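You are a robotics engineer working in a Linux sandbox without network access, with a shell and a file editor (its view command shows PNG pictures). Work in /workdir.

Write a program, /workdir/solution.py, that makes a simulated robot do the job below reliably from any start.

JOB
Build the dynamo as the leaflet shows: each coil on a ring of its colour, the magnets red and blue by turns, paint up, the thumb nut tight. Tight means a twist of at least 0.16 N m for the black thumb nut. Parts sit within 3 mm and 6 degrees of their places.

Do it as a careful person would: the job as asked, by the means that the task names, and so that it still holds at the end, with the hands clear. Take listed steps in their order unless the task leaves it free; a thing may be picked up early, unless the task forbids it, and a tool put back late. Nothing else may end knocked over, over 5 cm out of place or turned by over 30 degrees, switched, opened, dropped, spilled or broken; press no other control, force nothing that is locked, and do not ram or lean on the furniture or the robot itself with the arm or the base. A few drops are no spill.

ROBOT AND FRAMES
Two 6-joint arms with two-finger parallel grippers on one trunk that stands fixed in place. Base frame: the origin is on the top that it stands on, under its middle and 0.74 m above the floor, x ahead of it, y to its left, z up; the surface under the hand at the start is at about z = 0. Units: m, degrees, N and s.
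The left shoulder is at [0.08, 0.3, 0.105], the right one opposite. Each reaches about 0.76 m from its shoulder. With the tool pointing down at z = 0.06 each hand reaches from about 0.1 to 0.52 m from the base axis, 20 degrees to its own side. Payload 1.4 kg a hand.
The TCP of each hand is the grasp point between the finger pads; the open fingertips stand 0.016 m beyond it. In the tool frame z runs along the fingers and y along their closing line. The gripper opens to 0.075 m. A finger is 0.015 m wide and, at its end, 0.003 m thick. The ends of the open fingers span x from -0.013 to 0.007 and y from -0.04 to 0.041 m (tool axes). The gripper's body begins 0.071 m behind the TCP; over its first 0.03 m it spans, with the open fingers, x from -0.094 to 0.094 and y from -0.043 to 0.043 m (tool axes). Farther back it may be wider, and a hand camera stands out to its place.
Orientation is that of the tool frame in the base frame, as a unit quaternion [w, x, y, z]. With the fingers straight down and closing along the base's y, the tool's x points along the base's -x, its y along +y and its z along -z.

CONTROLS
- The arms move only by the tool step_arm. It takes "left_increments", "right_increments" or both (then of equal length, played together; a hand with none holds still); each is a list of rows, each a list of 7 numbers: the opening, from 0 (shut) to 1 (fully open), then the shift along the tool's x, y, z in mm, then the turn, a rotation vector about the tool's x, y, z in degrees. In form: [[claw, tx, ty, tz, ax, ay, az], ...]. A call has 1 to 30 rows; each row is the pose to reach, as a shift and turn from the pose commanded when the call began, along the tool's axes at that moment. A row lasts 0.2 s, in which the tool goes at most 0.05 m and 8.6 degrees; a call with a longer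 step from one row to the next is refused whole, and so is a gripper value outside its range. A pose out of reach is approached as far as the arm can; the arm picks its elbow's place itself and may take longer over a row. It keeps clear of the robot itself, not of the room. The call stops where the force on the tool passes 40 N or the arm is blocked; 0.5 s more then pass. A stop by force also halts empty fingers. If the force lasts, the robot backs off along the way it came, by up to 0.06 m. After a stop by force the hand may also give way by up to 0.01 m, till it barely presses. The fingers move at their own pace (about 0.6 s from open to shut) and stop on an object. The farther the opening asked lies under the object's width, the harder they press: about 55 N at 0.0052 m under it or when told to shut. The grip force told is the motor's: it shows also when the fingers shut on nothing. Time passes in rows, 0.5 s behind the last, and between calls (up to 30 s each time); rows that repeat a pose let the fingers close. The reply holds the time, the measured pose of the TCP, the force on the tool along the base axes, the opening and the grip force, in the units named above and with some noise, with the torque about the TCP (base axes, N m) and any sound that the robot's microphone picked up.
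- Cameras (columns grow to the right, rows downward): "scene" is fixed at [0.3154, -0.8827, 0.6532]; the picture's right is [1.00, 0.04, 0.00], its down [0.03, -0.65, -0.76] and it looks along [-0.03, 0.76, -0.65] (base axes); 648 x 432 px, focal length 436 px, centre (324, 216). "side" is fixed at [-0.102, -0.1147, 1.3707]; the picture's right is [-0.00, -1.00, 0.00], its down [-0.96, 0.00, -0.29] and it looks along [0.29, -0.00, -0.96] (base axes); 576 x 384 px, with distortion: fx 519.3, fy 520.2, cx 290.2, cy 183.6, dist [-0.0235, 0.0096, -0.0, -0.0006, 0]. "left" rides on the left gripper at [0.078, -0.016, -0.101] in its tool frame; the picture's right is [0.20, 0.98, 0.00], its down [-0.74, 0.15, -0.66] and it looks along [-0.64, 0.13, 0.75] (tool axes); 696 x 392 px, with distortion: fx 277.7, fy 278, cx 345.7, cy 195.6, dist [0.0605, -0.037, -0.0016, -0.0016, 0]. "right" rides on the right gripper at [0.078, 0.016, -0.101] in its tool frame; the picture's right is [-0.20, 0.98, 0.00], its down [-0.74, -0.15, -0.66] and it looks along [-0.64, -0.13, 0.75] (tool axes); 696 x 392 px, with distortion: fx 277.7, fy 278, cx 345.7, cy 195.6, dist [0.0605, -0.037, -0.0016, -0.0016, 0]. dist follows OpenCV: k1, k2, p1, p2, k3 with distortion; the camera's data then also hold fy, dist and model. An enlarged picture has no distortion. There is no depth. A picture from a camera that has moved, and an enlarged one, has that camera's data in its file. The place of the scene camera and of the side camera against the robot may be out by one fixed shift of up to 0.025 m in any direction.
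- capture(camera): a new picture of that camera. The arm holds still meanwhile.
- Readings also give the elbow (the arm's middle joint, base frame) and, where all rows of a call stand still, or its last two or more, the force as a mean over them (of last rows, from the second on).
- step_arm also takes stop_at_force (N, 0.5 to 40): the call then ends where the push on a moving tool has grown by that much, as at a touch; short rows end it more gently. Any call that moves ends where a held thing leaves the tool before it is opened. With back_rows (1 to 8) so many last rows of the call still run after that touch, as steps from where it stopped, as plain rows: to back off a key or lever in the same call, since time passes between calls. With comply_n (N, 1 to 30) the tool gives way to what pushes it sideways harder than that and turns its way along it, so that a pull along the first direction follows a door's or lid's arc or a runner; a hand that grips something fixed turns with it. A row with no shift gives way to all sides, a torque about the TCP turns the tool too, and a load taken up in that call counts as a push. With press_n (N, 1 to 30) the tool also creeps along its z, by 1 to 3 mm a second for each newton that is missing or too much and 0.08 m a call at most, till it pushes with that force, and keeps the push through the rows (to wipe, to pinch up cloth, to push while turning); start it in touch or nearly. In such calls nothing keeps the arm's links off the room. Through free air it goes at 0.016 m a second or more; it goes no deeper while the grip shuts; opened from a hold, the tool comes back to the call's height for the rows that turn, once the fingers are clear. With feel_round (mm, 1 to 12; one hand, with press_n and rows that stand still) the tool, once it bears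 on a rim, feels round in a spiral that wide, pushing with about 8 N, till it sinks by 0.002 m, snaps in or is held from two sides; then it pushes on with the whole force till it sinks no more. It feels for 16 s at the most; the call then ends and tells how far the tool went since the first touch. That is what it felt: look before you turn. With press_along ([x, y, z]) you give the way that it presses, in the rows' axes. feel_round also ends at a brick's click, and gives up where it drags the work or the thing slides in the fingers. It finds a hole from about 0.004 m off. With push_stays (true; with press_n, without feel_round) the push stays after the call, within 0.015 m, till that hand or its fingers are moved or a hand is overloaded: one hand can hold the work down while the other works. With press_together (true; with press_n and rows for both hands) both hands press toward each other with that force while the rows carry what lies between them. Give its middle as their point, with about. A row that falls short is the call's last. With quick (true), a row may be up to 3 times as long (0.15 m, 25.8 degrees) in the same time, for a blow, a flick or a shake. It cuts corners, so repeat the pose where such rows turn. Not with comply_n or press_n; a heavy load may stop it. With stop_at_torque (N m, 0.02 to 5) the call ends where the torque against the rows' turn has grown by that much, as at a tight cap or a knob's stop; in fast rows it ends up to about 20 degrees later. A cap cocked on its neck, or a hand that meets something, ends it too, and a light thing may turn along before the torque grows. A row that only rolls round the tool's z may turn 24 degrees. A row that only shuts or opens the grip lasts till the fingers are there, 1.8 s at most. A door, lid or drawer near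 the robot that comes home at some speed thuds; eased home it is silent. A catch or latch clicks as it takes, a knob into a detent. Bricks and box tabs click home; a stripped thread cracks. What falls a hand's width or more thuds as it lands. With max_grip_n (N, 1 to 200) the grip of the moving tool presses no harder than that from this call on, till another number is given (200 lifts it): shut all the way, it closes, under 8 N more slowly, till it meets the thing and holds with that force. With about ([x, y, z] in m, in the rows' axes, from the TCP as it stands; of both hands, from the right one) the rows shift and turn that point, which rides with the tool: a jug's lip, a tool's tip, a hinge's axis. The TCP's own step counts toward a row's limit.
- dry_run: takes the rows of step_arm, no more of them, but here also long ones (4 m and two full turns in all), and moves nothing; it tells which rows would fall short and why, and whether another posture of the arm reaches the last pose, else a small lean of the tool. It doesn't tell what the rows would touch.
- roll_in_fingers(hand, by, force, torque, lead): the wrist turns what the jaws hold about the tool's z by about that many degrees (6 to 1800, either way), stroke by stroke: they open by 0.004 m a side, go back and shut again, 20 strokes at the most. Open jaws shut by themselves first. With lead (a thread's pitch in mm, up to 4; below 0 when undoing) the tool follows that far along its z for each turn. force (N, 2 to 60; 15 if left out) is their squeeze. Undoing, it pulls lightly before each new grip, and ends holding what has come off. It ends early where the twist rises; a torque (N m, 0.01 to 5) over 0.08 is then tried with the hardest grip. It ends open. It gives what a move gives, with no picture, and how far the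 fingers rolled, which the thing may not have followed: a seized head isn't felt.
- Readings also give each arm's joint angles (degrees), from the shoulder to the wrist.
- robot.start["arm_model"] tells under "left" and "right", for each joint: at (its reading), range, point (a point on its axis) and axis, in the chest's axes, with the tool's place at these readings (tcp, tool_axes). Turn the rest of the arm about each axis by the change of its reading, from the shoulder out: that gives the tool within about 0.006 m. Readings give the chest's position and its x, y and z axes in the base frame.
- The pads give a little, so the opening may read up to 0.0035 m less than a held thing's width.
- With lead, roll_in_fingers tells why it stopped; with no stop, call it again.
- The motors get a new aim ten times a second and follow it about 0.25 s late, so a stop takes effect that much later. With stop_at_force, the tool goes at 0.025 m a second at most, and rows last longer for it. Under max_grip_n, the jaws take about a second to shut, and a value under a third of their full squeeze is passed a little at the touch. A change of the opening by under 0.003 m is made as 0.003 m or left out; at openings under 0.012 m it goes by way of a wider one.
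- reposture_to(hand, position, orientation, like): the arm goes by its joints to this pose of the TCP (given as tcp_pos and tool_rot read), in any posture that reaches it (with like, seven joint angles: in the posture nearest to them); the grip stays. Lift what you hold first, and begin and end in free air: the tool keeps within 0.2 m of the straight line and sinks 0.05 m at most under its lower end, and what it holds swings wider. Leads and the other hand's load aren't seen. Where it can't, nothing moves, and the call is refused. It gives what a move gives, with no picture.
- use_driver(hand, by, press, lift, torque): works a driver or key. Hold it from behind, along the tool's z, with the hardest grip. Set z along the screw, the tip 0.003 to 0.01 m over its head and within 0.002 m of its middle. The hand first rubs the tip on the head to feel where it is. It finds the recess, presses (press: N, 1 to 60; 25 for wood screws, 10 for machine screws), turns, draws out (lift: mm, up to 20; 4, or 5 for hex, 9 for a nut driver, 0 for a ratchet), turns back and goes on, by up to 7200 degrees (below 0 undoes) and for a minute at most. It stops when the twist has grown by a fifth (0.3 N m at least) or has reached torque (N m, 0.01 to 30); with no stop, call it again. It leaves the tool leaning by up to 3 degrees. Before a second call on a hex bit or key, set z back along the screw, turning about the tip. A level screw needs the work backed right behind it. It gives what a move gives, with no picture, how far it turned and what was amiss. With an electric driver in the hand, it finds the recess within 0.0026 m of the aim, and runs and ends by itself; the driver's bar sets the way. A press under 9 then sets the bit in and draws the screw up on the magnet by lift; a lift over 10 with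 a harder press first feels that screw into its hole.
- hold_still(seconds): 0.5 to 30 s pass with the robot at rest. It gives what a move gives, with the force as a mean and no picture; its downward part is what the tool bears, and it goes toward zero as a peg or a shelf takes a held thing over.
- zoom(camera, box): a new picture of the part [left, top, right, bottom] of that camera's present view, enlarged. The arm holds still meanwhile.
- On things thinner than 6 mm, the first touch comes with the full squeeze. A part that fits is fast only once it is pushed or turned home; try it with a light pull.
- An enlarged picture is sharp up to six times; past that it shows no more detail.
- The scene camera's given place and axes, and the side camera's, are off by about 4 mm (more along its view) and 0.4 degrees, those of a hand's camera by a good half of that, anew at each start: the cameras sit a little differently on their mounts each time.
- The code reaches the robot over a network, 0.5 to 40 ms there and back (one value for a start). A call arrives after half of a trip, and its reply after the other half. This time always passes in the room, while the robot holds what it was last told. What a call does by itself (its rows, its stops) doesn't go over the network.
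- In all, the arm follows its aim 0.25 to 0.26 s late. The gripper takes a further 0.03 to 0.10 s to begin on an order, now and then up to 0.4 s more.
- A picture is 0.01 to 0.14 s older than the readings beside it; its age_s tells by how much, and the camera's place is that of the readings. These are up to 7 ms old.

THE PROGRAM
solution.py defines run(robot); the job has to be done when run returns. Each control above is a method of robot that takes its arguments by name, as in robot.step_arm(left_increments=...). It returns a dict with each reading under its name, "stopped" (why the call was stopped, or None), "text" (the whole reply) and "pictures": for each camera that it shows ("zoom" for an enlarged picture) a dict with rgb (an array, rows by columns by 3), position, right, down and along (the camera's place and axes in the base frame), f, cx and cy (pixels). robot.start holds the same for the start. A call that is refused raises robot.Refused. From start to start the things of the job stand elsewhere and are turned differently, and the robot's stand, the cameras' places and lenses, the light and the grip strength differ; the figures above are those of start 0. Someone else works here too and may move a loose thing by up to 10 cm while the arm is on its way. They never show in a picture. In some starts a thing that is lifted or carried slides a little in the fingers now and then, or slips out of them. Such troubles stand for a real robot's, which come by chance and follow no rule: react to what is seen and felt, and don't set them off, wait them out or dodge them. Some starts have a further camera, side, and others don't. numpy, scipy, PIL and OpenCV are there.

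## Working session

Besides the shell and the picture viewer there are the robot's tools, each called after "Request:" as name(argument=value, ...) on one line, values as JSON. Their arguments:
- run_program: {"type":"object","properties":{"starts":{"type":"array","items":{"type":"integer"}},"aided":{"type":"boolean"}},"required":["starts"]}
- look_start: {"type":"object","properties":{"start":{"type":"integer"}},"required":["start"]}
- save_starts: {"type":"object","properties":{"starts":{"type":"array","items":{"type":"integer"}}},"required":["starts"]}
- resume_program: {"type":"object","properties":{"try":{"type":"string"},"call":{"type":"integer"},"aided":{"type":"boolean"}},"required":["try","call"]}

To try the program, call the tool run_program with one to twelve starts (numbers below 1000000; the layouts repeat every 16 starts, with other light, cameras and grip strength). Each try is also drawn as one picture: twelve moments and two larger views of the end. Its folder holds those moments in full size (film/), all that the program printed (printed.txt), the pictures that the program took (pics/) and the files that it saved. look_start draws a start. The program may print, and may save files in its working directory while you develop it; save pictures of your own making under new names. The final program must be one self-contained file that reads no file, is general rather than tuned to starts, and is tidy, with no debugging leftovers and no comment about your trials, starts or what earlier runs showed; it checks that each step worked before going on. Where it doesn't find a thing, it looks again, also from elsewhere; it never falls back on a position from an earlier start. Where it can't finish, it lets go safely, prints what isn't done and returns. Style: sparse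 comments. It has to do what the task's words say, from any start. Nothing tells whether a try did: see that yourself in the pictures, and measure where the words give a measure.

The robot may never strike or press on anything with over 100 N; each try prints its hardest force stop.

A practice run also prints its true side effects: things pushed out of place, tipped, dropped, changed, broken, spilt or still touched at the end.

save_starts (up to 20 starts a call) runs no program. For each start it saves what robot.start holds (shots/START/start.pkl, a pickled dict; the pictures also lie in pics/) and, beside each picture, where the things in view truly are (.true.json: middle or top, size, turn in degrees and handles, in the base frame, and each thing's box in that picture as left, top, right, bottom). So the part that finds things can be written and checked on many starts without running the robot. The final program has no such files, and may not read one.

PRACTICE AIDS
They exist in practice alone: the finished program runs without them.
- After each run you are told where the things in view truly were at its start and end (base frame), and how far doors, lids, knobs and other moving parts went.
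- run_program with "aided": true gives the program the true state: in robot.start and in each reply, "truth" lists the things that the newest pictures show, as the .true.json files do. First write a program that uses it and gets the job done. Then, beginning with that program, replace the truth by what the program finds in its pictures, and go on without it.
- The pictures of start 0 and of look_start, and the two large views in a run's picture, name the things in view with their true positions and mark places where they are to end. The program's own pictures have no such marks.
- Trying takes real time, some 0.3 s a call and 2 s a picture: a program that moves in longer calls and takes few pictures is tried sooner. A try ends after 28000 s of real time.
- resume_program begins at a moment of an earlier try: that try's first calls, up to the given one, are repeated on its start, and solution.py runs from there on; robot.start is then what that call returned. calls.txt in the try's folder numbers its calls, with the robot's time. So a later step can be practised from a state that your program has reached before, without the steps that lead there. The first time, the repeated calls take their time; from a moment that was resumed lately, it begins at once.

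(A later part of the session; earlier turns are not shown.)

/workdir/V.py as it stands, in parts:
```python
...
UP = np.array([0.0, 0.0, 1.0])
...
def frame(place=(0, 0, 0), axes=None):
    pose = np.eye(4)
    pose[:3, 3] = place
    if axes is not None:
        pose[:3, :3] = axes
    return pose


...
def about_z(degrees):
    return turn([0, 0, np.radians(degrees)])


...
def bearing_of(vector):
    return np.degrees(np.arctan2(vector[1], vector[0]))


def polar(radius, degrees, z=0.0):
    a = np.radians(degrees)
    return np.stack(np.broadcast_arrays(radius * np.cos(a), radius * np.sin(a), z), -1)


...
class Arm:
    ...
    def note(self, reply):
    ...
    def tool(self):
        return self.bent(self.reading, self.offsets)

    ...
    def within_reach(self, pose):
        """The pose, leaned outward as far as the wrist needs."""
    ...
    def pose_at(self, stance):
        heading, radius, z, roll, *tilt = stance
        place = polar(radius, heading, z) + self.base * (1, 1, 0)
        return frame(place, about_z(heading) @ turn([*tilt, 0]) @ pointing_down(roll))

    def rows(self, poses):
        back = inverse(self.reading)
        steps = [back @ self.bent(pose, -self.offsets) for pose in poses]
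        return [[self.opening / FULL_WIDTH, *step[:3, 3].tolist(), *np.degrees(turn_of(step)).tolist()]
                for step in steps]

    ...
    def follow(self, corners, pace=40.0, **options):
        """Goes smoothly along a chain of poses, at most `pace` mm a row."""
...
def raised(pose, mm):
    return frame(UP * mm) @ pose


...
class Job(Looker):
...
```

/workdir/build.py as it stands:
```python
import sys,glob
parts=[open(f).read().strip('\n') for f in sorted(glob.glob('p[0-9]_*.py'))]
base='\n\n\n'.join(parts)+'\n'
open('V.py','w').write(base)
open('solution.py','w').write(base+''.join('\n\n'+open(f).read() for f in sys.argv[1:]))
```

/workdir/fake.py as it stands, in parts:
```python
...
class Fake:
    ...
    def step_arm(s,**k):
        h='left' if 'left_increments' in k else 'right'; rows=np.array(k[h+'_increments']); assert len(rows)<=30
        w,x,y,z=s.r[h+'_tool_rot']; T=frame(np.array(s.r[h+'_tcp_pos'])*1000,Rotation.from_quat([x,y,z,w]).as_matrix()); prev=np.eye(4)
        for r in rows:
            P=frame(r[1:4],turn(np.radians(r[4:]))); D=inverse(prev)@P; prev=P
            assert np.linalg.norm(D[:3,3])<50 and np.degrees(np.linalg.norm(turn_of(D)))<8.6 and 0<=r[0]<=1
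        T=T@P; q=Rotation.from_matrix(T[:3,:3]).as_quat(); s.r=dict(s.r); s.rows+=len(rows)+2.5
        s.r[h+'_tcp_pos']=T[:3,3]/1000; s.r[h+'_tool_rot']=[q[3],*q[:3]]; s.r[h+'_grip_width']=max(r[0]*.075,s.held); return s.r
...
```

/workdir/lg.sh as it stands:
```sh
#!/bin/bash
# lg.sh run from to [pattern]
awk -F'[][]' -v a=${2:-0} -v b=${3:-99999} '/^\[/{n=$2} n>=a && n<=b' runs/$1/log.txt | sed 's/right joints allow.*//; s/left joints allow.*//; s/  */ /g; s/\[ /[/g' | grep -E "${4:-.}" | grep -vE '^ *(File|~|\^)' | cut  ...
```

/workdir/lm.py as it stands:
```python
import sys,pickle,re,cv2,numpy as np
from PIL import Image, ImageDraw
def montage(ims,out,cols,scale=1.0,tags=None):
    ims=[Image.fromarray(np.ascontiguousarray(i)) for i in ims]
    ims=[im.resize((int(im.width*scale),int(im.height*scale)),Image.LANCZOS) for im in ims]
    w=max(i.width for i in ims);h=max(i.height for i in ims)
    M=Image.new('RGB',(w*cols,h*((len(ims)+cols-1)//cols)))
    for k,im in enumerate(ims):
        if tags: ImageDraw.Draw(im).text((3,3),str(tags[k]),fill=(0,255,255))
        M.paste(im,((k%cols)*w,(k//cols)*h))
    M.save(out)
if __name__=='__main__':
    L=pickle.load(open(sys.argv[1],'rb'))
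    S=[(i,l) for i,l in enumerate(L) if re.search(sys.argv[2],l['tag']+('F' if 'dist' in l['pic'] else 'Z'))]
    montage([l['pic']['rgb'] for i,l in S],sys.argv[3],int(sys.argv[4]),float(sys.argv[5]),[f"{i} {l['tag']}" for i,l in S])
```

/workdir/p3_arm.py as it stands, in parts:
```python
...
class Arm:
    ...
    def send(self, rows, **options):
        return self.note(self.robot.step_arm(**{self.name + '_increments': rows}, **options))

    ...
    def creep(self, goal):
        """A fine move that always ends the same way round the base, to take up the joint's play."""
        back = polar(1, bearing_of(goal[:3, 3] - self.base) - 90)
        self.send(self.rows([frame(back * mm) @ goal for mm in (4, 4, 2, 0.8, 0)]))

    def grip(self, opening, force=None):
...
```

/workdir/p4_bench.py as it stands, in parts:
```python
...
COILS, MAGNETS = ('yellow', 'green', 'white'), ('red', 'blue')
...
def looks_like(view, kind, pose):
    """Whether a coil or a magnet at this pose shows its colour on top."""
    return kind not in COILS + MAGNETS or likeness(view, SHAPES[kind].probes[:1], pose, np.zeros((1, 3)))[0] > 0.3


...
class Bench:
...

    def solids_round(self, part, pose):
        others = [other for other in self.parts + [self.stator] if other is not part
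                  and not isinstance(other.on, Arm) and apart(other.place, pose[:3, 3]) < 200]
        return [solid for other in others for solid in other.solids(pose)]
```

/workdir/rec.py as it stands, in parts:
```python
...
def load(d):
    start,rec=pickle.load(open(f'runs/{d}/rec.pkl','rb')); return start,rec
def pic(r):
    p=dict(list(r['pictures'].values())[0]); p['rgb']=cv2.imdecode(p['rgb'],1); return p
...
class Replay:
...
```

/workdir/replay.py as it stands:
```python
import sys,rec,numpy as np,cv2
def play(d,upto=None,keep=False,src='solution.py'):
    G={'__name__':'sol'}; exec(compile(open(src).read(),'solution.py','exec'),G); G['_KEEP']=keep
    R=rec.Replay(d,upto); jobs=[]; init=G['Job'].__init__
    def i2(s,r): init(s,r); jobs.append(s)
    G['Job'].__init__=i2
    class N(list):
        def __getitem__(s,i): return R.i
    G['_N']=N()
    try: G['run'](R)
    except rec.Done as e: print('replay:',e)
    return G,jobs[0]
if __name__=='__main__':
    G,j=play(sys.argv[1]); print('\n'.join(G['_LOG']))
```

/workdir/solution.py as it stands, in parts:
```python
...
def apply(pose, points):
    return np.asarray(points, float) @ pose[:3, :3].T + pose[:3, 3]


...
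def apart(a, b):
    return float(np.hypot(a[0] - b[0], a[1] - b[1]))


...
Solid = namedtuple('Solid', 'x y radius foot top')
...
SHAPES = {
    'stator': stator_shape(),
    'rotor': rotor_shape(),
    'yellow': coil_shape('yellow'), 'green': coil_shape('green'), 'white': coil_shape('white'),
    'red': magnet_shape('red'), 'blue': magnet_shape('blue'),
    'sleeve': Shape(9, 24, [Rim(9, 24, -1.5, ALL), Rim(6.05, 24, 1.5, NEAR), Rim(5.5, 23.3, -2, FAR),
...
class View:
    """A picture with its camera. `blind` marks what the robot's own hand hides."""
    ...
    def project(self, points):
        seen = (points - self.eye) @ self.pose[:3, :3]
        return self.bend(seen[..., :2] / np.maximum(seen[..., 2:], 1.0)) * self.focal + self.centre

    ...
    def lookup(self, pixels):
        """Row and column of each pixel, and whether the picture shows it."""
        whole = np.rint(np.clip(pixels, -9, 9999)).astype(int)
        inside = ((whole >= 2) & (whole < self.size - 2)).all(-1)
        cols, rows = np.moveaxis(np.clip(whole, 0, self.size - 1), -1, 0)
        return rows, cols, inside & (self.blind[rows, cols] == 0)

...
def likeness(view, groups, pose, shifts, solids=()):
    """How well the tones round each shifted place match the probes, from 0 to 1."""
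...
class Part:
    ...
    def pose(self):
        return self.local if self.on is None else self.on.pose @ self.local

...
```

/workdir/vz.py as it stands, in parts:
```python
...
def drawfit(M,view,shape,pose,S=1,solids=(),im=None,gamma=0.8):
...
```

```bash
cd /workdir && n=$(grep -n "push_in = False" runs/010_start13/log.txt | head -1 | cut -d: -f1); sed -n "$((n-14)),$((n+12))p" runs/010_start13/log.txt | sed 's/left joints allow.*//; s/  */ /g' | cut -c1-260; W=200 ./lg.sh 010_start6 55 72 '<<|>>|!!'
```

```text
[154] << look_in_hand left fit([292.52 406.83 -0.7 ] tilt [-0.54 0.07] yaw 0.0 q 0.96 n 166) local [ 0.02 -0.25 18.77] [-0.48 0.27]
[155] step l 16 [ 0. 165.5 -428.28 -25.63 -1.47 2.46 17.03] -> [326.4 -56.4 65.8] F [-3.2 4.7 -2.5] w 34.4 t 177.3 
[156] << look_in_hand left fit([330.94 -52.57 42.75] tilt [-0.5 -0.15] yaw -17.5 q 0.98 n 166) local [ 0.08 -0.26 18.73] [-0.55 0.29]
[157] << sight stator [306.06 -5.3 -0.16] tilt [ 0.07 -0.19] yaw 0.7 q 1.00 n 257 moved 1.23 held [ 25.61 -46.8 43.17] tilt [-0.62 0.03] 
[158] step l 5 [ 0. -1.56 0.02 6.14 0. -0. 0. ] -> [327.4 -56.8 59.2] F [-2.2 1.6 -0.9] w 34.4 t 179.2 
[160] << look_in_hand left fit([333.41 -52.06 33.34] tilt [ 0.09 -2.1 ] yaw -16.8 q 0.98 n 164) local [-0.32 -0.2 21.83] [1.56 0.04]
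[160] << sight stator [306.9 -5.03 -0.38] tilt [-0.01 -0.13] yaw 0.7 q 1.00 n 254 moved 0.72 held [ 25.38 -47.32 33.95] tilt [ 0.07 -1.89] 
[161] step l 5 [ 0. -1.93 0.02 -2.36 -0.15 1.86 -0.05] -> [330.5 -55.7 60.5] F [ 0.1 -0.5 -1. ] w 34.4 t 181.2 
[162] << sight stator [306.3 -4.98 -0.02] tilt [-0.03 0. ] yaw 0.7 q 1.00 n 253 moved 0.33 held [ 28.58 -46.05 34.9 ] tilt [ 0.46 -0.42] 
[163] step l 5 [ 0. 1.25 -0.36 -1.4 -0. 0. -0. ] -> [330.2 -56.6 63. ] F [ 2.1 -1.6 0.5] w 34.4 t 183.0 
[164] << sight stator [306.58 -4.95 -0.06] tilt [-0.05 0.02] yaw 0.7 q 1.00 n 256 moved 0.07 held [ 27.95 -47.01 37.45] tilt [ 0.39 -0.46] 
[164] >> push_in left seat(stator,[ 27. -47. 12.]) [334.14 -51.39 11.97] tilt [-0.05 0.02] yaw 0.7 False
[165] step l 8 [ 0. -0.61 0.9 28.45 -0. 0. -0. ] {'stop_at_force': 14.0} -> [326.2 -56.3 57.9] F [-3.1 3.9 -1.5] w 34.4 t 184.9 stopped in row 6 (left hand): the force on the tool changed by as much as was asked; the commanded pose now lies on the row's line, 
[166] step l 2 [ 0. 0.43 -0.15 -6.7 -0. 0. -0. ] -> [327.3 -56.9 63.3] F [-1.9 2.1 -2.3] w 34.4 t 185.9 
[166] << push_in = False
[167] << sight stator [306.03 -5.27 0.07] tilt [ 0.11 -0.15] yaw 0.5 q 1.00 n 254 moved 0.89 held [ 26.53 -46.42 37.55] tilt [-0.18 0.17] 
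[168] step l 5 [ 0. -0.46 -0.4 0.53 0. -0. 0. ] -> [327.4 -57.5 64.3] F [-3.4 2.9 -2. ] w 34.4 t 187.7 
[169] << sight stator [306.81 -4.67 -0.09] tilt [ 0.02 -0.04] yaw 0.8 q 1.00 n 259 moved 0.72 held [ 25.11 -48.27 38.86] tilt [-0.12 -0.15] 
[170] step l 5 [ 0. -1.54 0.88 1.2 0.01 -0.01 0. ] -> [328.4 -55.6 62.6] F [ 1.4 -1.7 0.1] w 34.4 t 189.5 
[171] << sight stator [306.67 -4.9 0.1 ] tilt [ 0.04 -0.04] yaw 0.7 q 1.00 n 253 moved 0.35 held [ 25.9 -46.18 36.84] tilt [0.09 0.03] 
[172] step l 5 [ 0. -0.7 -0.52 -0.15 0. -0. 0. ] -> [329.5 -57. 62.7] F [-1.9 2. -0.7] w 34.4 t 191.2 
[173] << sight stator [306.46 -5.03 -0.05] tilt [ 0. -0.01] yaw 0.7 q 1.00 n 257 moved 0.11 held [ 27.26 -47.55 37.13] tilt [-0.1 -0.15] 
[173] >> push_in left seat(stator,[ 27. -47. 12.]) [334.07 -51.44 11.95] tilt [ 0. -0.01] yaw 0.7 True
[174] step l 8 [ 0. -1.5 1.51 28.06 0. -0. 0. ] {'stop_at_force': 14.0} -> [329.7 -57. 37.6] F [ 4. -4.9 7.8] w 34.4 t 193.6 
[174] << push_in = True
[175] step l 1 [0.61 0. 0. 0. 0. 0. 0. ] -> [329. -56.6 37.3] F [ 2.6 -2.3 0.3] w 46.2 t 194.8 
[176] step l 4 [ 0.61 2.01 -0.91 -31.93 0. 0. 0. ] -> [329.8 -56.2 66.2] F [-5.4 5.1 -2.6] w 46.2 t 196.2 
[58] << close_look right white@[199.6 166.9 1.5] fit([199.13 166.07 3.64] tilt [0.37 0.09] yaw -0.0 q 1.00 n 156)
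[62] !! pick Trouble there is no way to take the white
[62] >> recover stator@[298.8 -8. 0. ]
[67] << sight stator [299.9 -6.86 -0.3 ] tilt [0.08 -0.11] yaw 1.1 q 1.00 n 290 moved 0.42
[67] << recover = right
[69] << plan white@[199.6 166.9 1.5] seat(stator,[27. 47. 12.]) = (right, 0, 30.00)
[69] >> pick right white@[199.6 166.9 1.5] 0 30.00
[72] !! close_look Trouble the white is not where it was fit([203.16 166.9 2.55] tilt [0.53 0.27] yaw 0.2 q 1.00 n 149)
[72] >> recover stator@[300.1 -6.7 0. ]
```

```bash
cd /workdir && python3 - <<'EOF'
import rec
st,R=rec.load('010_start13')
print(R[164][2]['text'][:900]); print(R[164][1]); print(R[163-1][2]['text'][:400])
EOF
grep -h "stopped" runs/0*/log.txt | sed 's/.*stopped in/stopped in/; s/left joints allow.*//; s/right joints allow.*//' | sed 's/[0-9.]\+/N/g' | sort | uniq -c | sort -rn | cut -c1-420 | head
```

```text
clock: 184.9
left_tcp_pos: [0.3262, -0.0563, 0.0579]
left_tool_rot: [-0.03, -0.074, 0.997, -0.015]
left_ft_force: [-3.1, 3.9, -1.5]
left_wrist_torque: [-0.02, 0.02, 0.03]
left_grip_width: 0.0344
left_grasp_force: 26.6
left_joint angles: [47.1, 48.8, 0.0, 51.3, 80.6, 86.2, 55.6]
left_elbow: [0.2091, 0.14, 0.279]
right_tcp_pos: [0.2826, -0.3506, 0.1489]
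right_tool_rot: [-0.007, 0.087, 0.996, -0.001]
right_ft_force: [-0.9, -0.3, -0.5]
right_wrist_torque: [0.02, -0.01, -0.06]
right_grip_width: 0.0751
right_grasp_force: 0.1
right_joint angles: [-12.2, 0.9, 0.0, 98.4, 81.5, 90.3, -2.2]
right_elbow: [0.084, -0.3049, 0.3691]
left joints allow a turn about the tool's z of: [180.0, -60.0]
chest position: [0.0, 0.0001, 0.105]
chest axes: [[1.0, 0.0, 0.0], [0.0, 1.0, 0.0], [0.0, 0.0, 1.0]]
stopped in row 6 (left hand): the force on the tool changed by as much as was asked; the commanded pose now lie
{'left_increments': [[0.0, 0.7393049595198136, 0.3656089703054448, 1.371955922314413, -0.0019033292910205178, 0.0016154993598819685, -4.972447505059104e-05], [0.0, 0.6695410420225016, 0.4649697668020707, 4.533378714261488, -0.0021471334613182703, 0.001822194671339766, -5.6091002802626975e-05], [0.0, 0.41379387448728266, 0.5522427712033249, 9.316088823940134, -0.0021645281341947094, 0.0018369396635410224, -5.65452100901882e-05], [0.0, 0.1579441568319453, 0.6393485275488899, 14.09862796918047, -0.0021819228049219166, 0.0018516843771217476, -5.699941402082164e-05], [0.0, -0.0979996875987581, 0.7263005908009745, 18.881008932098077, -0.0021993174734925313, 0.0018664288120846223, -5.745361459750442e-05], [0.0, -0.3540307280806587, 0.8131101604641913, 23.663242711360922, -0.0022167121399011783, 0.0018811729684289887, -5.790781182010638e-05], [0.0, -0.524763647359066, 0.8709087232565196, 26.85132158120154, -0.002228308582970724, 0.0018910022512059587, -5.8210608105438075e-05], [0.0, -0.6101432085399097, 0.899786582064749, 28.445338899013088, -0.0022341068041432494, 0.0018959168461579606, -5.836200569142656e-05]], 'stop_at_force': 14.0}
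clock: 183.0
left_tcp_pos: [0.3302, -0.0566, 0.063]
left_tool_rot: [-0.025, -0.074, 0.997, -0.013]
left_ft_force: [2.1, -1.6, 0.5]
left_wrist_torque: [0.03, -0.03, 0.02]
left_grip_width: 0.0344
left_grasp_force: 26.7
left_joint angles: [47.1, 49.8, 0.0, 48.2, 82.6, 86.9, 55.6]
left_elbow: [0.2109, 0.138, 0.2759]
right_tcp_pos: [0.2825, -0.3507, 0.1489]
right_tool_rot: [-0.007, 0.087, 0.996, -0.001
     16 [N] dry (N, N, N, N, N, N) N {'stopped': None, 'text': "right hand would fall short: row N (row N: the arm would meet the robot's body; short by N m and N degrees; no clear posture reaches the last pose from here)", 'right hand would fall short': "row N (row N: the arm would meet the robot's body; short by N m and N degrees; no clear posture reaches the last pose from here)", 'pictures': {}}
      4 stopped in row N (left hand): the held thing left the tool; the commanded pose is now the measured one
      4 [N] dry (N, N, N, N, N, N) N {'stopped': None, 'text': "right hand would fall short: row N (row N: the arm would meet the robot's body; short by N m and N degrees; no clear posture reaches the last pose from here; it does with the tool turned by [-N, -N, N] degrees about the base axes)", 'right hand would fall short': "row N (row N: the arm would meet the robot's body; short by N m and N degrees; no clear pos
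      4 [N] dry (N, N, N, N, N, N) -N {'stopped': None, 'text': 'right hand would fall short: row N (row N: joint N at its end (N is at the shoulder); short by N m and N degrees; no clear posture reaches the last pose from here; it does with the tool turned by [N, -N, N] degrees about the base axes)', 'right hand would fall short': 'row N (row N: joint N at its end (N is at the shoulder); short by N m and N degrees; 
      2 stopped in row N (left hand): the force on the tool changed by as much as was asked; the commanded pose now lies on the row's line, as far along as the tool got
      1 stopped in row N (left hand): the force on the tool changed by as much as was asked; the commanded pose now lies on the row's line, as far along as the tool got 
      1     raise Trouble(f'the {armNname} arm was stopped: {armNstopped}')
```

```bash
cd /workdir && cat > x_fine.py <<'EOF'
def _build(self):
    rng = np.random.default_rng(1)
    R, L = self.right, self.left
    R.follow([R.pose_at((-25, 300, 140, 0, 0, 0))]); R.follow([R.pose_at((-25, 300, 65, 0, 0, 0))])
    L.follow([L.within_reach(L.pose_at((-42, 440, 140, 0, 0, 0)))]); L.follow([L.within_reach(L.pose_at((-42, 440, 65, 0, 0, 0)))])
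    home = {a: a.tool for a in self.arms}
    def both(fn, **k):
        r = self.robot.step_arm(**{a.name + '_increments': a.rows(fn(a)) for a in self.arms}, **k)
        for a in self.arms: a.note(r)
    S = {'A': [(4, 0, 1), (4, 0, 1), (2, 0, 1), (.8, 0, 1), (0, 0, 1)],
         'B': [(3, 0, .2), (4, 0, .45), (2.5, 0, .7), (1, 0, .9), (0, 0, 1)],
         'C': [(4, 5, 1), (4, 5, 1), (2.5, 3.5, 1), (1.2, 2, 1), (.4, .7, 1), (0, 0, 1)],
         'D': [(3, 3, .5), (4, 6, 1), (4, 6, 1), (3, 4.8, 1), (2, 3.6, 1), (1, 2.4, 1), (.5, 1.2, 1), (0, 0, 1)]}
    out = []
    for name, sch in S.items():
        for rep in range(5):
            for k in range(3):
                d = rng.uniform(-1.5, 1.5, 3); goal = {a: frame(d) @ home[a] for a in self.arms}; start = {a: a.tool for a in self.arms}
                def fn(a):
                    back = polar(1, bearing_of(goal[a][:3, 3] - a.base) - 90)
                    return [frame(back * s + UP * u + start[a][:3, 3] + (goal[a] - start[a])[:3, 3] * t, start[a][:3, :3]) for s, u, t in sch]
                both(fn)
                for a in self.arms: out.append((name, a.name, k, about_z(-bearing_of(a.tool[:3, 3] - a.base)) @ (a.tool - goal[a])[:3, 3]))
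            start = {a: a.tool for a in self.arms}
            both(lambda a: [raised(start[a], -z) for z in (1.2, 3, 5, 6)])
            for a in self.arms: out.append((name, a.name, 3, about_z(-bearing_of(a.tool[:3, 3] - a.base)) @ (a.tool - raised(start[a], -6))[:3, 3]))
    _pk.dump(out, open('fine.pkl', 'wb'))
Job.build = _build
EOF
python3 build.py dev.py x_fine.py
```

```text
(no output)
```

Request:
run_program(starts=[0,16,32], aided=true)

```text
start 0: the program ran to its end; ended at 139 s after 84 calls; force stops 0; side effects: none; picture: runs/011_start0/film.png
truly, at the start (base frame, m): yellow coil middle [0.455, 0.011, 0.009], turned -109.0 degrees; green coil middle [0.138, 0.037, 0.009], turned -83.0 degrees; white coil middle [0.326, 0.027, 0.009], turned -138.0 degrees; yellow coil middle [0.25, 0.015, 0.009], turned -117.0 degrees; green coil middle [0.329, 0.281, 0.009], turned 31.0 degrees; white coil middle [0.318, 0.163, 0.009], turned -109.0 degrees; brass shaft sleeve middle [0.438, 0.072, 0.012], turned 59.0 degrees; rotor bearing middle [0.45, -0.062, 0.005], turned 171.0 degrees; magnet rotor middle [0.407, -0.324, 0.013], turned -93.0 degrees; rotor bearing middle [0.384, 0.144, 0.005], turned 4.0 degrees; red rotor magnet middle [0.289, -0.238, 0.008], turned -66.0 degrees; blue rotor magnet middle [0.265, -0.305, 0.008], turned -143.0 degrees; red rotor magnet middle [0.178, -0.18, 0.008], turned 11.0 degrees; blue rotor magnet middle [0.278, -0.402, 0.008], turned 86.0 degrees; black thumb nut middle [0.311, -0.54, 0.008], turned -101.0 degrees; stator plate middle [0.303, -0.11, 0.037], turned -90.0 degrees
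truly, at the end (base frame, m): yellow coil middle [0.455, 0.011, 0.009], turned -109.0 degrees; green coil middle [0.138, 0.037, 0.009], turned -83.0 degrees; white coil middle [0.326, 0.027, 0.009], turned -138.0 degrees; yellow coil middle [0.25, 0.015, 0.009], turned -117.0 degrees; green coil middle [0.329, 0.281, 0.009], turned 31.0 degrees; white coil middle [0.318, 0.163, 0.009], turned -109.0 degrees; brass shaft sleeve middle [0.438, 0.072, 0.012], turned 59.0 degrees; rotor bearing middle [0.45, -0.062, 0.005], turned 171.0 degrees; magnet rotor middle [0.407, -0.324, 0.013], turned -93.0 degrees; rotor bearing middle [0.384, 0.144, 0.005], turned 4.0 degrees; red rotor magnet middle [0.289, -0.238, 0.008], turned -66.0 degrees; blue rotor magnet middle [0.265, -0.305, 0.008], turned -143.0 degrees; red rotor magnet middle [0.178, -0.18, 0.008], turned 11.0 degrees; blue rotor magnet middle [0.278, -0.402, 0.008], turned 86.0 degrees; black thumb nut middle [0.311, -0.54, 0.008], turned -101.0 degrees; stator plate middle [0.303, -0.11, 0.037], turned -90.0 degrees

start 16: the program ran to its end; ended at 139 s after 84 calls; force stops 0; side effects: none; picture: runs/011_start16/film.png
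truly, at the start (base frame, m): yellow coil middle [0.455, 0.011, 0.009], turned -109.0 degrees; green coil middle [0.138, 0.037, 0.009], turned -83.0 degrees; white coil middle [0.326, 0.027, 0.009], turned -138.0 degrees; yellow coil middle [0.25, 0.015, 0.009], turned -117.0 degrees; green coil middle [0.329, 0.281, 0.009], turned 31.0 degrees; white coil middle [0.318, 0.163, 0.009], turned -109.0 degrees; brass shaft sleeve middle [0.438, 0.072, 0.012], turned 59.0 degrees; rotor bearing middle [0.45, -0.062, 0.005], turned 171.0 degrees; magnet rotor middle [0.407, -0.324, 0.013], turned -93.0 degrees; rotor bearing middle [0.384, 0.144, 0.005], turned 4.0 degrees; red rotor magnet middle [0.289, -0.238, 0.008], turned -66.0 degrees; blue rotor magnet middle [0.265, -0.305, 0.008], turned -143.0 degrees; red rotor magnet middle [0.178, -0.18, 0.008], turned 11.0 degrees; blue rotor magnet middle [0.278, -0.402, 0.008], turned 86.0 degrees; black thumb nut middle [0.311, -0.54, 0.008], turned -101.0 degrees; stator plate middle [0.303, -0.11, 0.037], turned -90.0 degrees
truly, at the end (base frame, m): yellow coil middle [0.455, 0.011, 0.009], turned -109.0 degrees; green coil middle [0.138, 0.037, 0.009], turned -83.0 degrees; white coil middle [0.326, 0.027, 0.009], turned -138.0 degrees; yellow coil middle [0.25, 0.015, 0.009], turned -117.0 degrees; green coil middle [0.329, 0.281, 0.009], turned 31.0 degrees; white coil middle [0.318, 0.163, 0.009], turned -109.0 degrees; brass shaft sleeve middle [0.438, 0.072, 0.012], turned 59.0 degrees; rotor bearing middle [0.45, -0.062, 0.005], turned 171.0 degrees; magnet rotor middle [0.407, -0.324, 0.013], turned -93.0 degrees; rotor bearing middle [0.384, 0.144, 0.005], turned 4.0 degrees; red rotor magnet middle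 [0.289, -0.238, 0.008], turned -66.0 degrees; blue rotor magnet middle [0.265, -0.305, 0.008], turned -143.0 degrees; red rotor magnet middle [0.178, -0.18, 0.008], turned 11.0 degrees; blue rotor magnet middle [0.278, -0.402, 0.008], turned 86.0 degrees; black thumb nut middle [0.311, -0.54, 0.008], turned -101.0 degrees; stator plate middle [0.303, -0.11, 0.037], turned -90.0 degrees

start 32: the program ran to its end; ended at 137 s after 84 calls; force stops 0; side effects: none; picture: runs/011_start32/film.png
truly, at the start (base frame, m): yellow coil middle [0.455, 0.011, 0.009], turned -109.0 degrees; green coil middle [0.138, 0.037, 0.009], turned -83.0 degrees; white coil middle [0.326, 0.027, 0.009], turned -138.0 degrees; yellow coil middle [0.25, 0.015, 0.009], turned -117.0 degrees; green coil middle [0.329, 0.281, 0.009], turned 31.0 degrees; white coil middle [0.318, 0.163, 0.009], turned -109.0 degrees; brass shaft sleeve middle [0.438, 0.072, 0.012], turned 59.0 degrees; rotor bearing middle [0.45, -0.062, 0.005], turned 171.0 degrees; magnet rotor middle [0.407, -0.324, 0.013], turned -93.0 degrees; rotor bearing middle [0.384, 0.144, 0.005], turned 4.0 degrees; red rotor magnet middle [0.289, -0.238, 0.008], turned -66.0 degrees; blue rotor magnet middle [0.265, -0.305, 0.008], turned -143.0 degrees; red rotor magnet middle [0.178, -0.18, 0.008], turned 11.0 degrees; blue rotor magnet middle [0.278, -0.402, 0.008], turned 86.0 degrees; black thumb nut middle [0.311, -0.54, 0.008], turned -101.0 degrees; stator plate middle [0.303, -0.11, 0.037], turned -90.0 degrees
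truly, at the end (base frame, m): yellow coil middle [0.455, 0.011, 0.009], turned -109.0 degrees; green coil middle [0.138, 0.037, 0.009], turned -83.0 degrees; white coil middle [0.326, 0.027, 0.009], turned -138.0 degrees; yellow coil middle [0.25, 0.015, 0.009], turned -117.0 degrees; green coil middle [0.329, 0.281, 0.009], turned 31.0 degrees; white coil middle [0.318, 0.163, 0.009], turned -109.0 degrees; brass shaft sleeve middle [0.438, 0.072, 0.012], turned 59.0 degrees; rotor bearing middle [0.45, -0.062, 0.005], turned 171.0 degrees; magnet rotor middle [0.407, -0.324, 0.013], turned -93.0 degrees; rotor bearing middle [0.384, 0.144, 0.005], turned 4.0 degrees; red rotor magnet middle [0.289, -0.238, 0.008], turned -66.0 degrees; blue rotor magnet middle [0.265, -0.305, 0.008], turned -143.0 degrees; red rotor magnet middle [0.178, -0.18, 0.008], turned 11.0 degrees; blue rotor magnet middle [0.278, -0.402, 0.008], turned 86.0 degrees; black thumb nut middle [0.311, -0.54, 0.008], turned -101.0 degrees; stator plate middle [0.303, -0.11, 0.037], turned -90.0 degrees
```

```bash
cd /workdir && python3 - <<'EOF'
import pickle,numpy as np,glob
np.set_printoptions(precision=2,suppress=True,linewidth=200)
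D=[x for f in sorted(glob.glob('runs/011*/fine.pkl')) for x in pickle.load(open(f,'rb'))]
for arm in ('right','left'):
  for s in 'ABCD':
    for ks in ((0,),(1,2),(3,)):
        E=np.array([e for n,a,k,e in D if n==s and a==arm and k in ks])
        print(arm,s,ks,'mean',E.mean(0),'sd',E.std(0),'max lat',np.hypot(E[:,0],E[:,1]).max().round(2),end='  |  ')
    print()
EOF
```

```text
right A (0,) mean [ 0.4  -0.58 -1.7 ] sd [0.74 0.67 0.62] max lat 1.9  |  right A (1, 2) mean [0.13 0.11 0.12] sd [0.63 0.45 0.58] max lat 1.83  |  right A (3,) mean [-0.74  0.22  1.45] sd [0.43 0.39 0.49] max lat 1.49  |  
right B (0,) mean [ 0.76 -0.46 -1.71] sd [0.51 0.51 0.56] max lat 1.76  |  right B (1, 2) mean [-0.01  0.16  0.23] sd [0.7  0.49 0.84] max lat 1.98  |  right B (3,) mean [-0.7   0.1   1.23] sd [0.73 0.41 0.24] max lat 2.18  |  
right C (0,) mean [ 0.06  0.04 -0.23] sd [0.55 0.34 0.54] max lat 1.15  |  right C (1, 2) mean [-0.09 -0.06 -0.01] sd [0.53 0.41 0.64] max lat 1.39  |  right C (3,) mean [0.14 0.18 0.31] sd [0.55 0.39 0.58] max lat 1.49  |  
right D (0,) mean [-0.04 -0.24 -0.6 ] sd [0.59 0.41 0.69] max lat 1.6  |  right D (1, 2) mean [0.05 0.06 0.21] sd [0.36 0.46 0.57] max lat 1.21  |  right D (3,) mean [-0.1   0.08  0.15] sd [0.51 0.42 0.7 ] max lat 1.44  |  
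left A (0,) mean [ 0.8  -0.1  -0.36] sd [0.73 0.46 1.08] max lat 2.13  |  left A (1, 2) mean [ 0.06 -0.05  0.44] sd [1.08 0.45 1.26] max lat 2.56  |  left A (3,) mean [-1.18  0.29 -0.84] sd [0.84 0.32 0.69] max lat 2.56  |  
left B (0,) mean [ 1.49 -0.1  -0.34] sd [0.6  0.38 1.53] max lat 2.9  |  left B (1, 2) mean [-0.13 -0.    0.55] sd [1.23 0.5  1.72] max lat 2.12  |  left B (3,) mean [-1.23  0.14 -0.83] sd [0.75 0.29 0.84] max lat 2.9  |  
left C (0,) mean [ 0.18 -0.24  0.87] sd [0.55 0.35 1.12] max lat 1.13  |  left C (1, 2) mean [-0.06 -0.06 -0.14] sd [0.59 0.46 1.38] max lat 1.24  |  left C (3,) mean [-0.17  0.33 -0.67] sd [0.38 0.34 1.03] max lat 1.53  |  
left D (0,) mean [ 0.09 -0.16  0.24] sd [0.48 0.3  1.02] max lat 1.23  |  left D (1, 2) mean [ 0.03 -0.06 -0.03] sd [0.43 0.48 0.83] max lat 1.3  |  left D (3,) mean [-0.06  0.32 -0.13] sd [0.5  0.42 0.79] max lat 1.34  |  
```

```bash
cd /workdir && for s in 0 3 6 10 11 13; do echo == $s $(grep -o "missing \[[^]]*\]" runs/010_start$s/log.txt) $(grep -o "\[True.*\|\[False.*" runs/010_start$s/log.txt | head -1); grep -E "search|hand_over" runs/010_start$s/log.txt | cut -c1-60 | tr '\n' ';'; echo; done; grep -A16 "<< survey" runs/010_start11/log.txt | cut -c1-400
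```

```text
== 0 missing ['bearing'] [True, True]
[26] >> search bearing;[28] << search = True;[135] >> search white;[138] << search = True;[184] >> search sleeve;[187] << search = True;
== 3 missing ['bearing'] [True, True]
[26] >> search bearing;[30] << search = True;[148] >> search yellow;[151] << search = True;[151] >> hand_over yellow@[429.8 131.5   0. ];[208] >> hand_over bearing@[317.8 147.3   0. ];
== 6 missing [] [True, True]
[141] >> search white;[145] << search = True;
== 10 missing ['yellow'] [True, True]
[29] >> search yellow;[31] << search = True;[71] >> search white;[74] << search = True;[90] >> search white;[93] << search = True;
== 11 missing [] [True, True]
[62] >> search white;[65] << search = True;[80] >> search white;[83] << search = True;[163] >> search yellow;[165] << search = True;[165] >> hand_over yellow@[400.3 109.4   0. ];
== 13 missing ['yellow'] [True, True]
[29] >> search yellow;[31] << search = True;
[26] << survey yellow@[467.6  88.8   0. ] 0.8
  yellow@[141.2 144.6   0. ] 0.8
  green@[155.5  71.1  -0. ] 0.8
  green@[369.3 246.3   0. ] 1.4
  white@[342.5  71.7   0. ] 0.8
  white@[245.  145.3   0. ] 0.8
  sleeve@[534.4 212.8   0. ] 1.2
  bearing@[237.7 217.4   0. ] 0.9
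  bearing@[464.7 -74.3   0. ] 1.2
  rotor@[ 421. -306.    0.] 1.3
  red@[ 247.4 -267.     0. ] 0.8
  red@[ 282.4 -320.2    0. ] 0.9
  blue@[ 196.6 -395.2    0. ] 0.8
  blue@[ 288.8 -402.4    0. ] 1.0
  nut@[ 252.6 -473.9    0. ] 0.8 missing [] [2000. 2000. 2000. 2000. 2000.  744.  744.  536.  536.  536.  544.  544.  544.  544. 2000. 2000. 2000. 2000. 2000. 2000. 2000. 2000. 2000.] [array([-0.86,  0.84, -1.48, -2.12, -0.24,  3.08]), array([ 0.7 ,  1.35, -1.56, -2.38, -0.05,  2.18])] [ 320.67 -110.38    0.  ] [True, True]
[26] >> mount green seat(stator,[54.  0. 12.])
[27] << plan green@[155.5  71.1  -0. ] seat(stator,[54.  0. 12.]) = (right, 0, 0.00)
```

```bash
cd /workdir && cat > dbg.py <<'EOF'
# dbg.py run calls cols scale : lists all fits at these calls, draws the last full-shape one
import replay,vz,types,sys,numpy as np
from lm import montage
ims=[];tags=[]
for a in sys.argv[3:]:
    run,w=a.split(':'); want=[int(x) for x in w.split(',')]
    G,j=replay.play(run,upto=max(want),keep=True,src=f'runs/{run}/solution.py'); M=types.SimpleNamespace(**G)
    names={id(s):k for k,s in G['SHAPES'].items()}
    for w in want:
        F=[f for f in G['_FITS'] if f[0]==w]
        for f in F: print(run,w,names.get(id(f[2]),len(f[2].rims)),G['_n'](f[3]))
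        big=max(len(f[2].rims) for f in F)
        n,view,shape,r,p0,solids,blind=max([f for f in F if len(f[2].rims)==big],key=lambda f:f[3].quality)
        view.blind=blind
        ims.append(vz.drawfit(M,view,shape,r.pose,1,solids)); tags.append(f'{n} q{r.quality:.2f}')
montage(ims,'v/a.png',int(sys.argv[1]),float(sys.argv[2]),tags)
EOF
time python3 dbg.py 2 1.1 010_start6:97,175,186,166 | cut -c1-150
```

```text
Trying again: there is no way to take the white.
Trying again: the white is not where it was.
Trying again: the stator is not where it was.
Trying again: the stator is not where it was.
Trying again: the stator is not where it was.
replay: end
010_start6 97 stator fit([298.95  -8.57   1.79] tilt [-1.08 -0.28] yaw 1.6 q 0.60 n 292)
010_start6 97 1 fit([296.86  -8.39   1.99] tilt [-1.8  -1.41] yaw 1.3 q 0.72 n 47)
010_start6 97 1 fit([298.47  -9.1    1.24] tilt [0.92 0.96] yaw 1.2 q 0.81 n 47)
010_start6 97 1 fit([298.23  -2.4   -4.26] tilt [-0.94 -0.31] yaw 1.2 q 0.41 n 49)
010_start6 97 1 fit([301.04  -3.71  -4.6 ] tilt [0.14 0.18] yaw 1.2 q 0.38 n 47)
010_start6 97 1 fit([298.28  -8.79   0.28] tilt [ 0.13 -0.33] yaw 1.2 q 0.87 n 47)
010_start6 97 1 fit([302.79  -0.72  -4.79] tilt [ 0.3  -1.32] yaw 1.2 q 0.48 n 50)
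010_start6 97 stator fit([298.46  -8.41   0.22] tilt [ 0.33 -0.1 ] yaw 1.1 q 0.74 n 295)
010_start6 175 yellow fit([327.86 -54.39  41.47] tilt [-0.08 -0.52] yaw -52.3 q 0.92 n 71)
010_start6 175 stator fit([299.96  -7.43  -0.84] tilt [0.08 0.1 ] yaw 1.0 q 0.73 n 174)
010_start6 175 1 fit([300.24  -7.06   0.98] tilt [ 0.85 -0.88] yaw 1.1 q 0.97 n 30)
010_start6 175 stator fit([300.89  -7.45   0.46] tilt [0.96 0.06] yaw 0.1 q 0.48 n 171)
010_start6 186 stator fit([301.39  -6.61  -2.68] tilt [ 0.2  -0.14] yaw 1.4 q 0.70 n 217)
010_start6 186 1 fit([299.73  -6.33  -1.11] tilt [ 1.03 -0.47] yaw 1.1 q 0.77 n 87)
010_start6 186 1 fit([301.3   -4.86   0.38] tilt [0.93 1.24] yaw 1.1 q 0.83 n 84)
010_start6 186 1 fit([299.6   -4.35   1.64] tilt [1.25 0.39] yaw 1.1 q 0.78 n 85)
010_start6 186 1 fit([300.37  -6.57  -0.13] tilt [0.32 1.4 ] yaw 1.1 q 0.72 n 85)
010_start6 186 1 fit([301.78  -6.49  -0.94] tilt [ 0.52 -1.25] yaw 1.1 q 0.73 n 85)
010_start6 186 1 fit([298.87  -5.08  -1.39] tilt [-0.36 -1.6 ] yaw 1.1 q 0.60 n 87)
010_start6 186 stator fit([301.39  -6.62  -2.69] tilt [ 0.19 -0.12] yaw 1.3 q 0.69 n 217)
010_start6 166 white fit([273.62 -55.42  13.05] tilt [-0.02 -0.07] yaw 1.1 q 1.00 n 132)
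real	0m35.998s
user	0m34.347s
sys	0m1.165s
```

View /workdir/v/a.png

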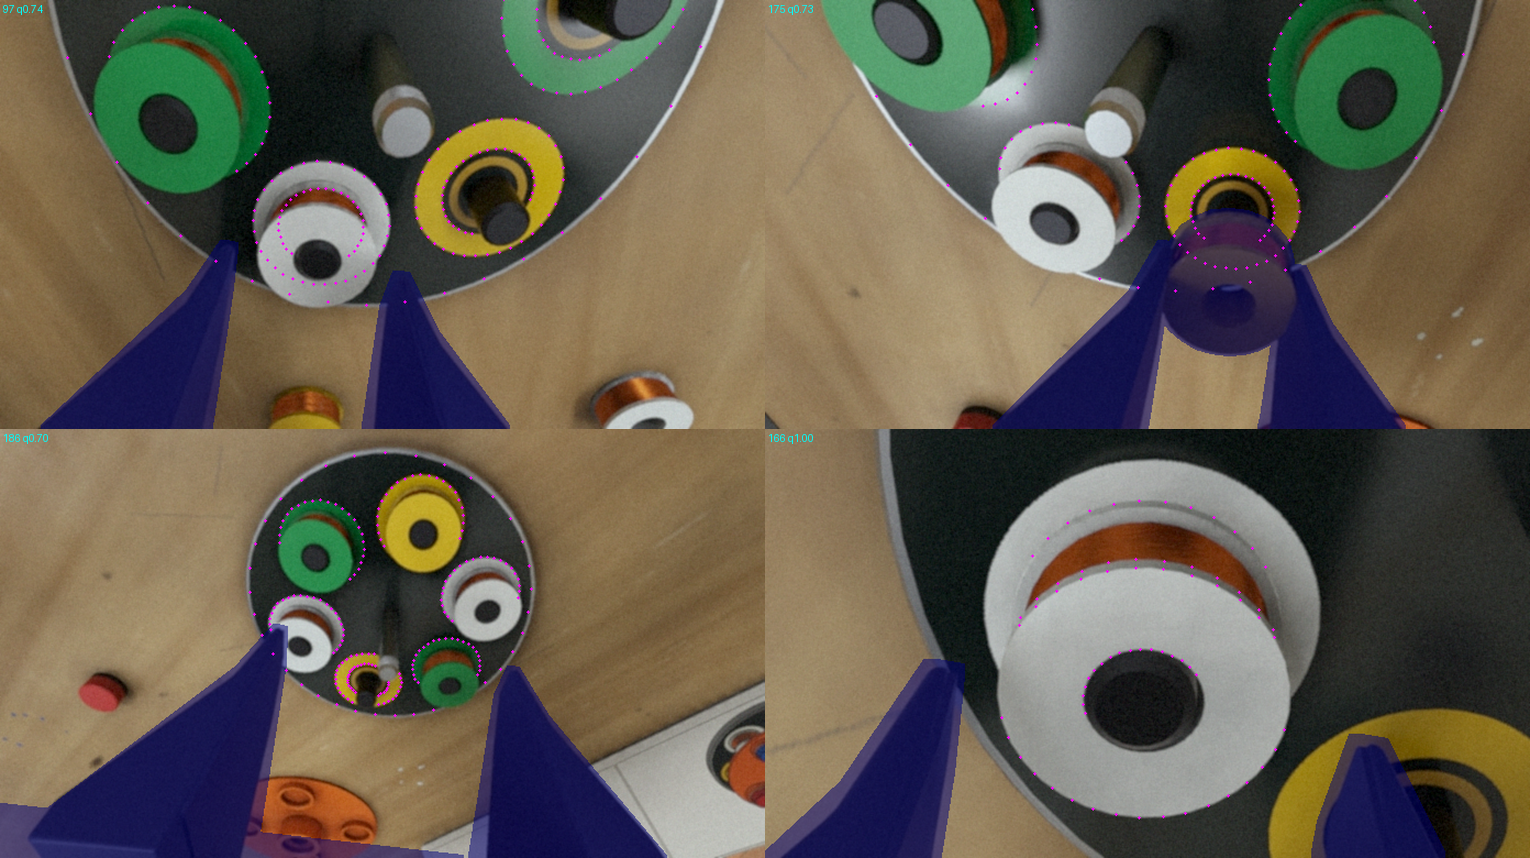

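```bash
cd /workdir && cat > events.py <<'EOF'
# events.py runprefix : from aided runs, things that moved while not held, slips
import sys,glob,pickle,numpy as np
for d in sorted(glob.glob(f'runs/{sys.argv[1]}*')):
    st,R=pickle.load(open(d+'/rec.pkl','rb')); last=None; hands={}; out=[]; prevheld=set()
    for i,(n,k,r) in enumerate(R):
        if isinstance(r,str): continue
        if 'left_tcp_pos' in r: hands={h:np.array(r[h+'_tcp_pos'])*1000 for h in('left','right')}
        if r.get('stopped') and 'left the tool' in r['stopped']: out.append(f'{i+1}:SLIP')
        T=r.get('truth')
        if not T: continue
        cur=[(t['name'],np.array(t['centre'])*1000,t['tilt']) for t in T if 'leaflet' not in t['name']]
        if last is not None and len(cur)==len(last):
            for j,((a,p,t0),(b,q,t1)) in enumerate(zip(last,cur)):
                near=lambda x,H: min(np.hypot(*(x-h)[:2])+max(h[2]-x[2]-25,0) for h in H.values())<16
                if a==b and (np.linalg.norm(p-q)>2.5 or abs(t1-t0)>3) and not near(q,hands) and not (near(p,lasthands) and np.linalg.norm(p-q)<6 and t1<3):
                    out.append(f"{i+1}:{'_'.join(w[:3] for w in a.split()[:2])} {p.round().astype(int).tolist()}->{q.round().astype(int).tolist()} tilt{t1}")
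        elif last is not None: out.append(f'{i+1}:n{len(cur)}')
        last=cur; lasthands=hands
    print(d[5:],' | '.join(out))
EOF
python3 events.py 010 | cut -c1-700
```

```text
010_start0 158:n15 | 160:n16 | 177:bra_sha [438, 72, 12]->[467, 114, 12] tilt0 | 188:n15 | 194:n16
010_start10 
010_start11 88:n15 | 93:n16 | 131:gre_coi [345, 245, 9]->[245, -109, 49] tilt0 | 134:gre_coi [245, -109, 50]->[247, -109, 44] tilt0 | 136:gre_coi [247, -109, 44]->[250, -111, 44] tilt0 | 138:gre_coi [250, -111, 44]->[249, -110, 21] tilt0
010_start13 32:n15 | 38:n16 | 197:n15 | 205:n16
010_start3 129:n15 | 135:n16
010_start6 79:n15 | 81:n16 | 202:n15 | 208:n16
```

```bash
cd /workdir && mkdir -p bak/2 && cp p*.py bak/2/ && python3 - <<'EOF'
import re
def sub(f,a,b,n=1):
    s=open(f).read(); assert s.count(a)>=1,(f,a); open(f,'w').write(s.replace(a,b) if n==0 else s.replace(a,b,n))
# creep
sub('p3_arm.py','''        """A fine move that always ends the same way round the base, to take up the joint's play."""
        back = polar(1, bearing_of(goal[:3, 3] - self.base) - 90)
        self.send(self.rows([frame(back * mm) @ goal for mm in (4, 4, 2, 0.8, 0)]))
''','''        """A fine move that always ends from above and from one side, to take up the joints' play and friction."""
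        back = polar(4, bearing_of(goal[:3, 3] - self.base) - 90, 6)
        self.send(self.rows([frame(back * share) @ goal for share in (0.6, 1, 0.8, 0.55, 0.3, 0.13, 0)]))
''')
# chroma-only colour check
sub('p4_bench.py','''    """Whether a coil or a magnet at this pose shows its colour on top."""
    return kind not in COILS + MAGNETS or likeness(view, SHAPES[kind].probes[:1], pose, np.zeros((1, 3)))[0] > 0.3
''','''    """Whether a coil or a magnet at this pose shows its colour on top, however dim the light is there."""
    if kind not in COILS + MAGNETS:
        return True
    top = polar(11, np.arange(0, 360, 15), SHAPES[kind].height)
    rows, cols, shown = view.lookup(view.project(apply(pose, top)))
    a, b, _ = np.median(view.tones[rows, cols][shown], 0) - view.wood if shown.any() else (0, 0, 0)
    return min(HUES, key=lambda name: apart(HUES[name], (a, b))) == kind
''')
sub('p4_bench.py','''    def solids_round(self, part, pose):''','''    def dressed(self, wheel):
        """The shape of the stator or the rotor, with the top rims of the coils or magnets on it."""
        rims = list(wheel.shape.rims)
        for part in self.parts:
            if part.on is wheel and part.kind in COILS + MAGNETS:
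                x, y, z = part.local[:3, 3]
                rims += [rim._replace(x=x, y=y, z=rim.z + z, rough=0.2) for rim in part.shape.rims[:2]]
        return wheel.shape._replace(rims=rims)

    def solids_round(self, part, pose):''')
EOF
cat > col2.py <<'EOF'
import replay,sys,numpy as np,collections,pickle
out=[]
for run in sys.argv[1:]:
    G,j=replay.play(run,keep=True,src=f'runs/{run}/solution.py'); names={id(s):k for k,s in G['SHAPES'].items()}
    cases=[]
    for n,view,shape,r,p0,solids,blind in G['_FITS']:
        k=names.get(id(shape))
        if k in G['COILS']+G['MAGNETS'] and r.quality>.8:
            top=G['polar'](11,np.arange(0,360,15),shape.height); view.blind=blind
            rows,cols,shown=view.lookup(view.project(G['apply'](r.pose,top)))
            if shown.any(): out.append((k,run,n,np.median(view.tones[rows,cols][shown],0)-view.wood))
pickle.dump(out,open(f'/tmp/col_{sys.argv[1]}.pkl','wb'))
EOF
(python3 col2.py 010_start0 010_start3 010_start6 >/dev/null &  python3 col2.py 010_start10 010_start11 010_start13 > /dev/null; wait); python3 - <<'EOF'
import pickle,glob,numpy as np
np.set_printoptions(precision=2,suppress=True)
D=[x for f in glob.glob('/tmp/col_*.pkl') for x in pickle.load(open(f,'rb'))]
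for k in ('yellow','green','white','red','blue'):
    T=np.array([t for kk,_,_,t in D if kk==k]); print(k,len(T),*np.percentile(T,[0,5,50,95,100],axis=0))
EOF
```

```text
Still running in the background as job /tmp/bash_jobs.1000/03dd789b6327 (pid 3842).
```

```bash
ps aux --sort=-%cpu | head -5; free -m; cat /tmp/bash_jobs.1000/03dd789b6327/stdout /tmp/bash_jobs.1000/03dd789b6327/stderr; ls /tmp/col_*
```

```text
USER       PID %CPU %MEM    VSZ   RSS TTY      STAT START   TIME COMMAND
agent     4026 16.6  0.0   7112  2756 ?        R    11:47   0:00 ps aux --sort=-%cpu
agent     4027 16.6  0.0   7696   976 ?        S    11:47   0:00 head -5
root        51  6.9  0.0      0     0 ?        D    08:48  12:23 [kswapd0]
               total        used        free      shared  buff/cache   available
Mem:            3984        3899          84          13          42          84
Swap:              0           0           0ls: cannot access '/tmp/col_*': No such file or directory
```

```bash
kill -- -$(cat /tmp/bash_jobs.1000/03dd789b6327/pid); sleep 2; cd /workdir && cat > mkset.py <<'EOF'
# collects the best fit of each picture from runs into sets/<run>.pkl (pictures by call number; streaming)
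import rec,sys,pickle,numpy as np,os
for run in sys.argv[1:]:
    G={'__name__':'sol'}; exec(compile(open(f'runs/{run}/solution.py').read(),'solution.py','exec'),G)
    R=rec.Replay(run); out={}; f0=G['_fit']; G['print']=lambda *a:None
    def hook(views,shape,pose,reaches,slack=(8.,5.),solids=()):
        r=f0(views,shape,pose,reaches,slack,solids); v=views[0]
        kind=next((k for k,s in G['SHAPES'].items() if s.probes is shape.probes and len(shape.rims)>=len(s.rims)),None)
        if kind and R.i>24 and (v.lens is None or kind in('stator','rotor')) and r.quality>=out.get((R.i,kind),{'q':0})['q']:
            out[R.i,kind]=dict(tag=f'{run}:{R.i}',run=run,call=R.i,kind=kind,pose=v.pose.copy(),focal=v.focal,centre=v.centre,lens=v.lens,wood=v.wood,blind=np.packbits(v.blind>0),fit=r.pose,q=r.quality,n=r.count,solids=[tuple(s) for s in solids],rims=[tuple(x) for x in shape.rims])
        return r
    G['_fit']=hook
    try: G['run'](R)
    except rec.Done as e: pass
    pickle.dump(list(out.values()),open(f'sets/{run}.pkl','wb')); print(run,len(out),R.i,len(R.rec))
EOF
cat > sets.py <<'EOF'
import pickle,glob,numpy as np,V,cv2,rec
def cases(kinds=None,pat='*'):
    for f in sorted(glob.glob(f'sets/{pat}.pkl')):
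        R=None
        for c in pickle.load(open(f,'rb')):
            if kinds and c['kind'] not in kinds: continue
            if 'rgb' not in c:
                R=R or rec.load(c['run'])[1]; c['rgb']=rec.pic(R[c['call']-1][2])['rgb']; c['blind']=np.unpackbits(c['blind']).reshape(c['rgb'].shape[:2])
            v=V.View(dict(rgb=c.pop('rgb'),right=[1,0,0],down=[0,1,0],along=[0,0,1],position=[0,0,0],f=1,cx=0,cy=0),c['wood'])
            v.pose,v.focal,v.centre,v.lens,v.blind=c['pose'],c['focal'],c['centre'],c['lens'],c.pop('blind')
            yield dict(c,view=v,solids=[V.Solid(*s) for s in c['solids']])
EOF
export OMP_NUM_THREADS=1 OPENBLAS_NUM_THREADS=1; time (python3 mkset.py 010_start0 010_start3 010_start6 &  python3 mkset.py 010_start10 010_start11 010_start13; wait)
```

```text
010_start0 121 266 266
010_start3 125 276 276
010_start6 111 262 262
010_start10 125 293 293
010_start11 113 277 277
010_start13 146 306 306
real	1m41.342s
user	3m18.744s
sys	0m0.869s
```

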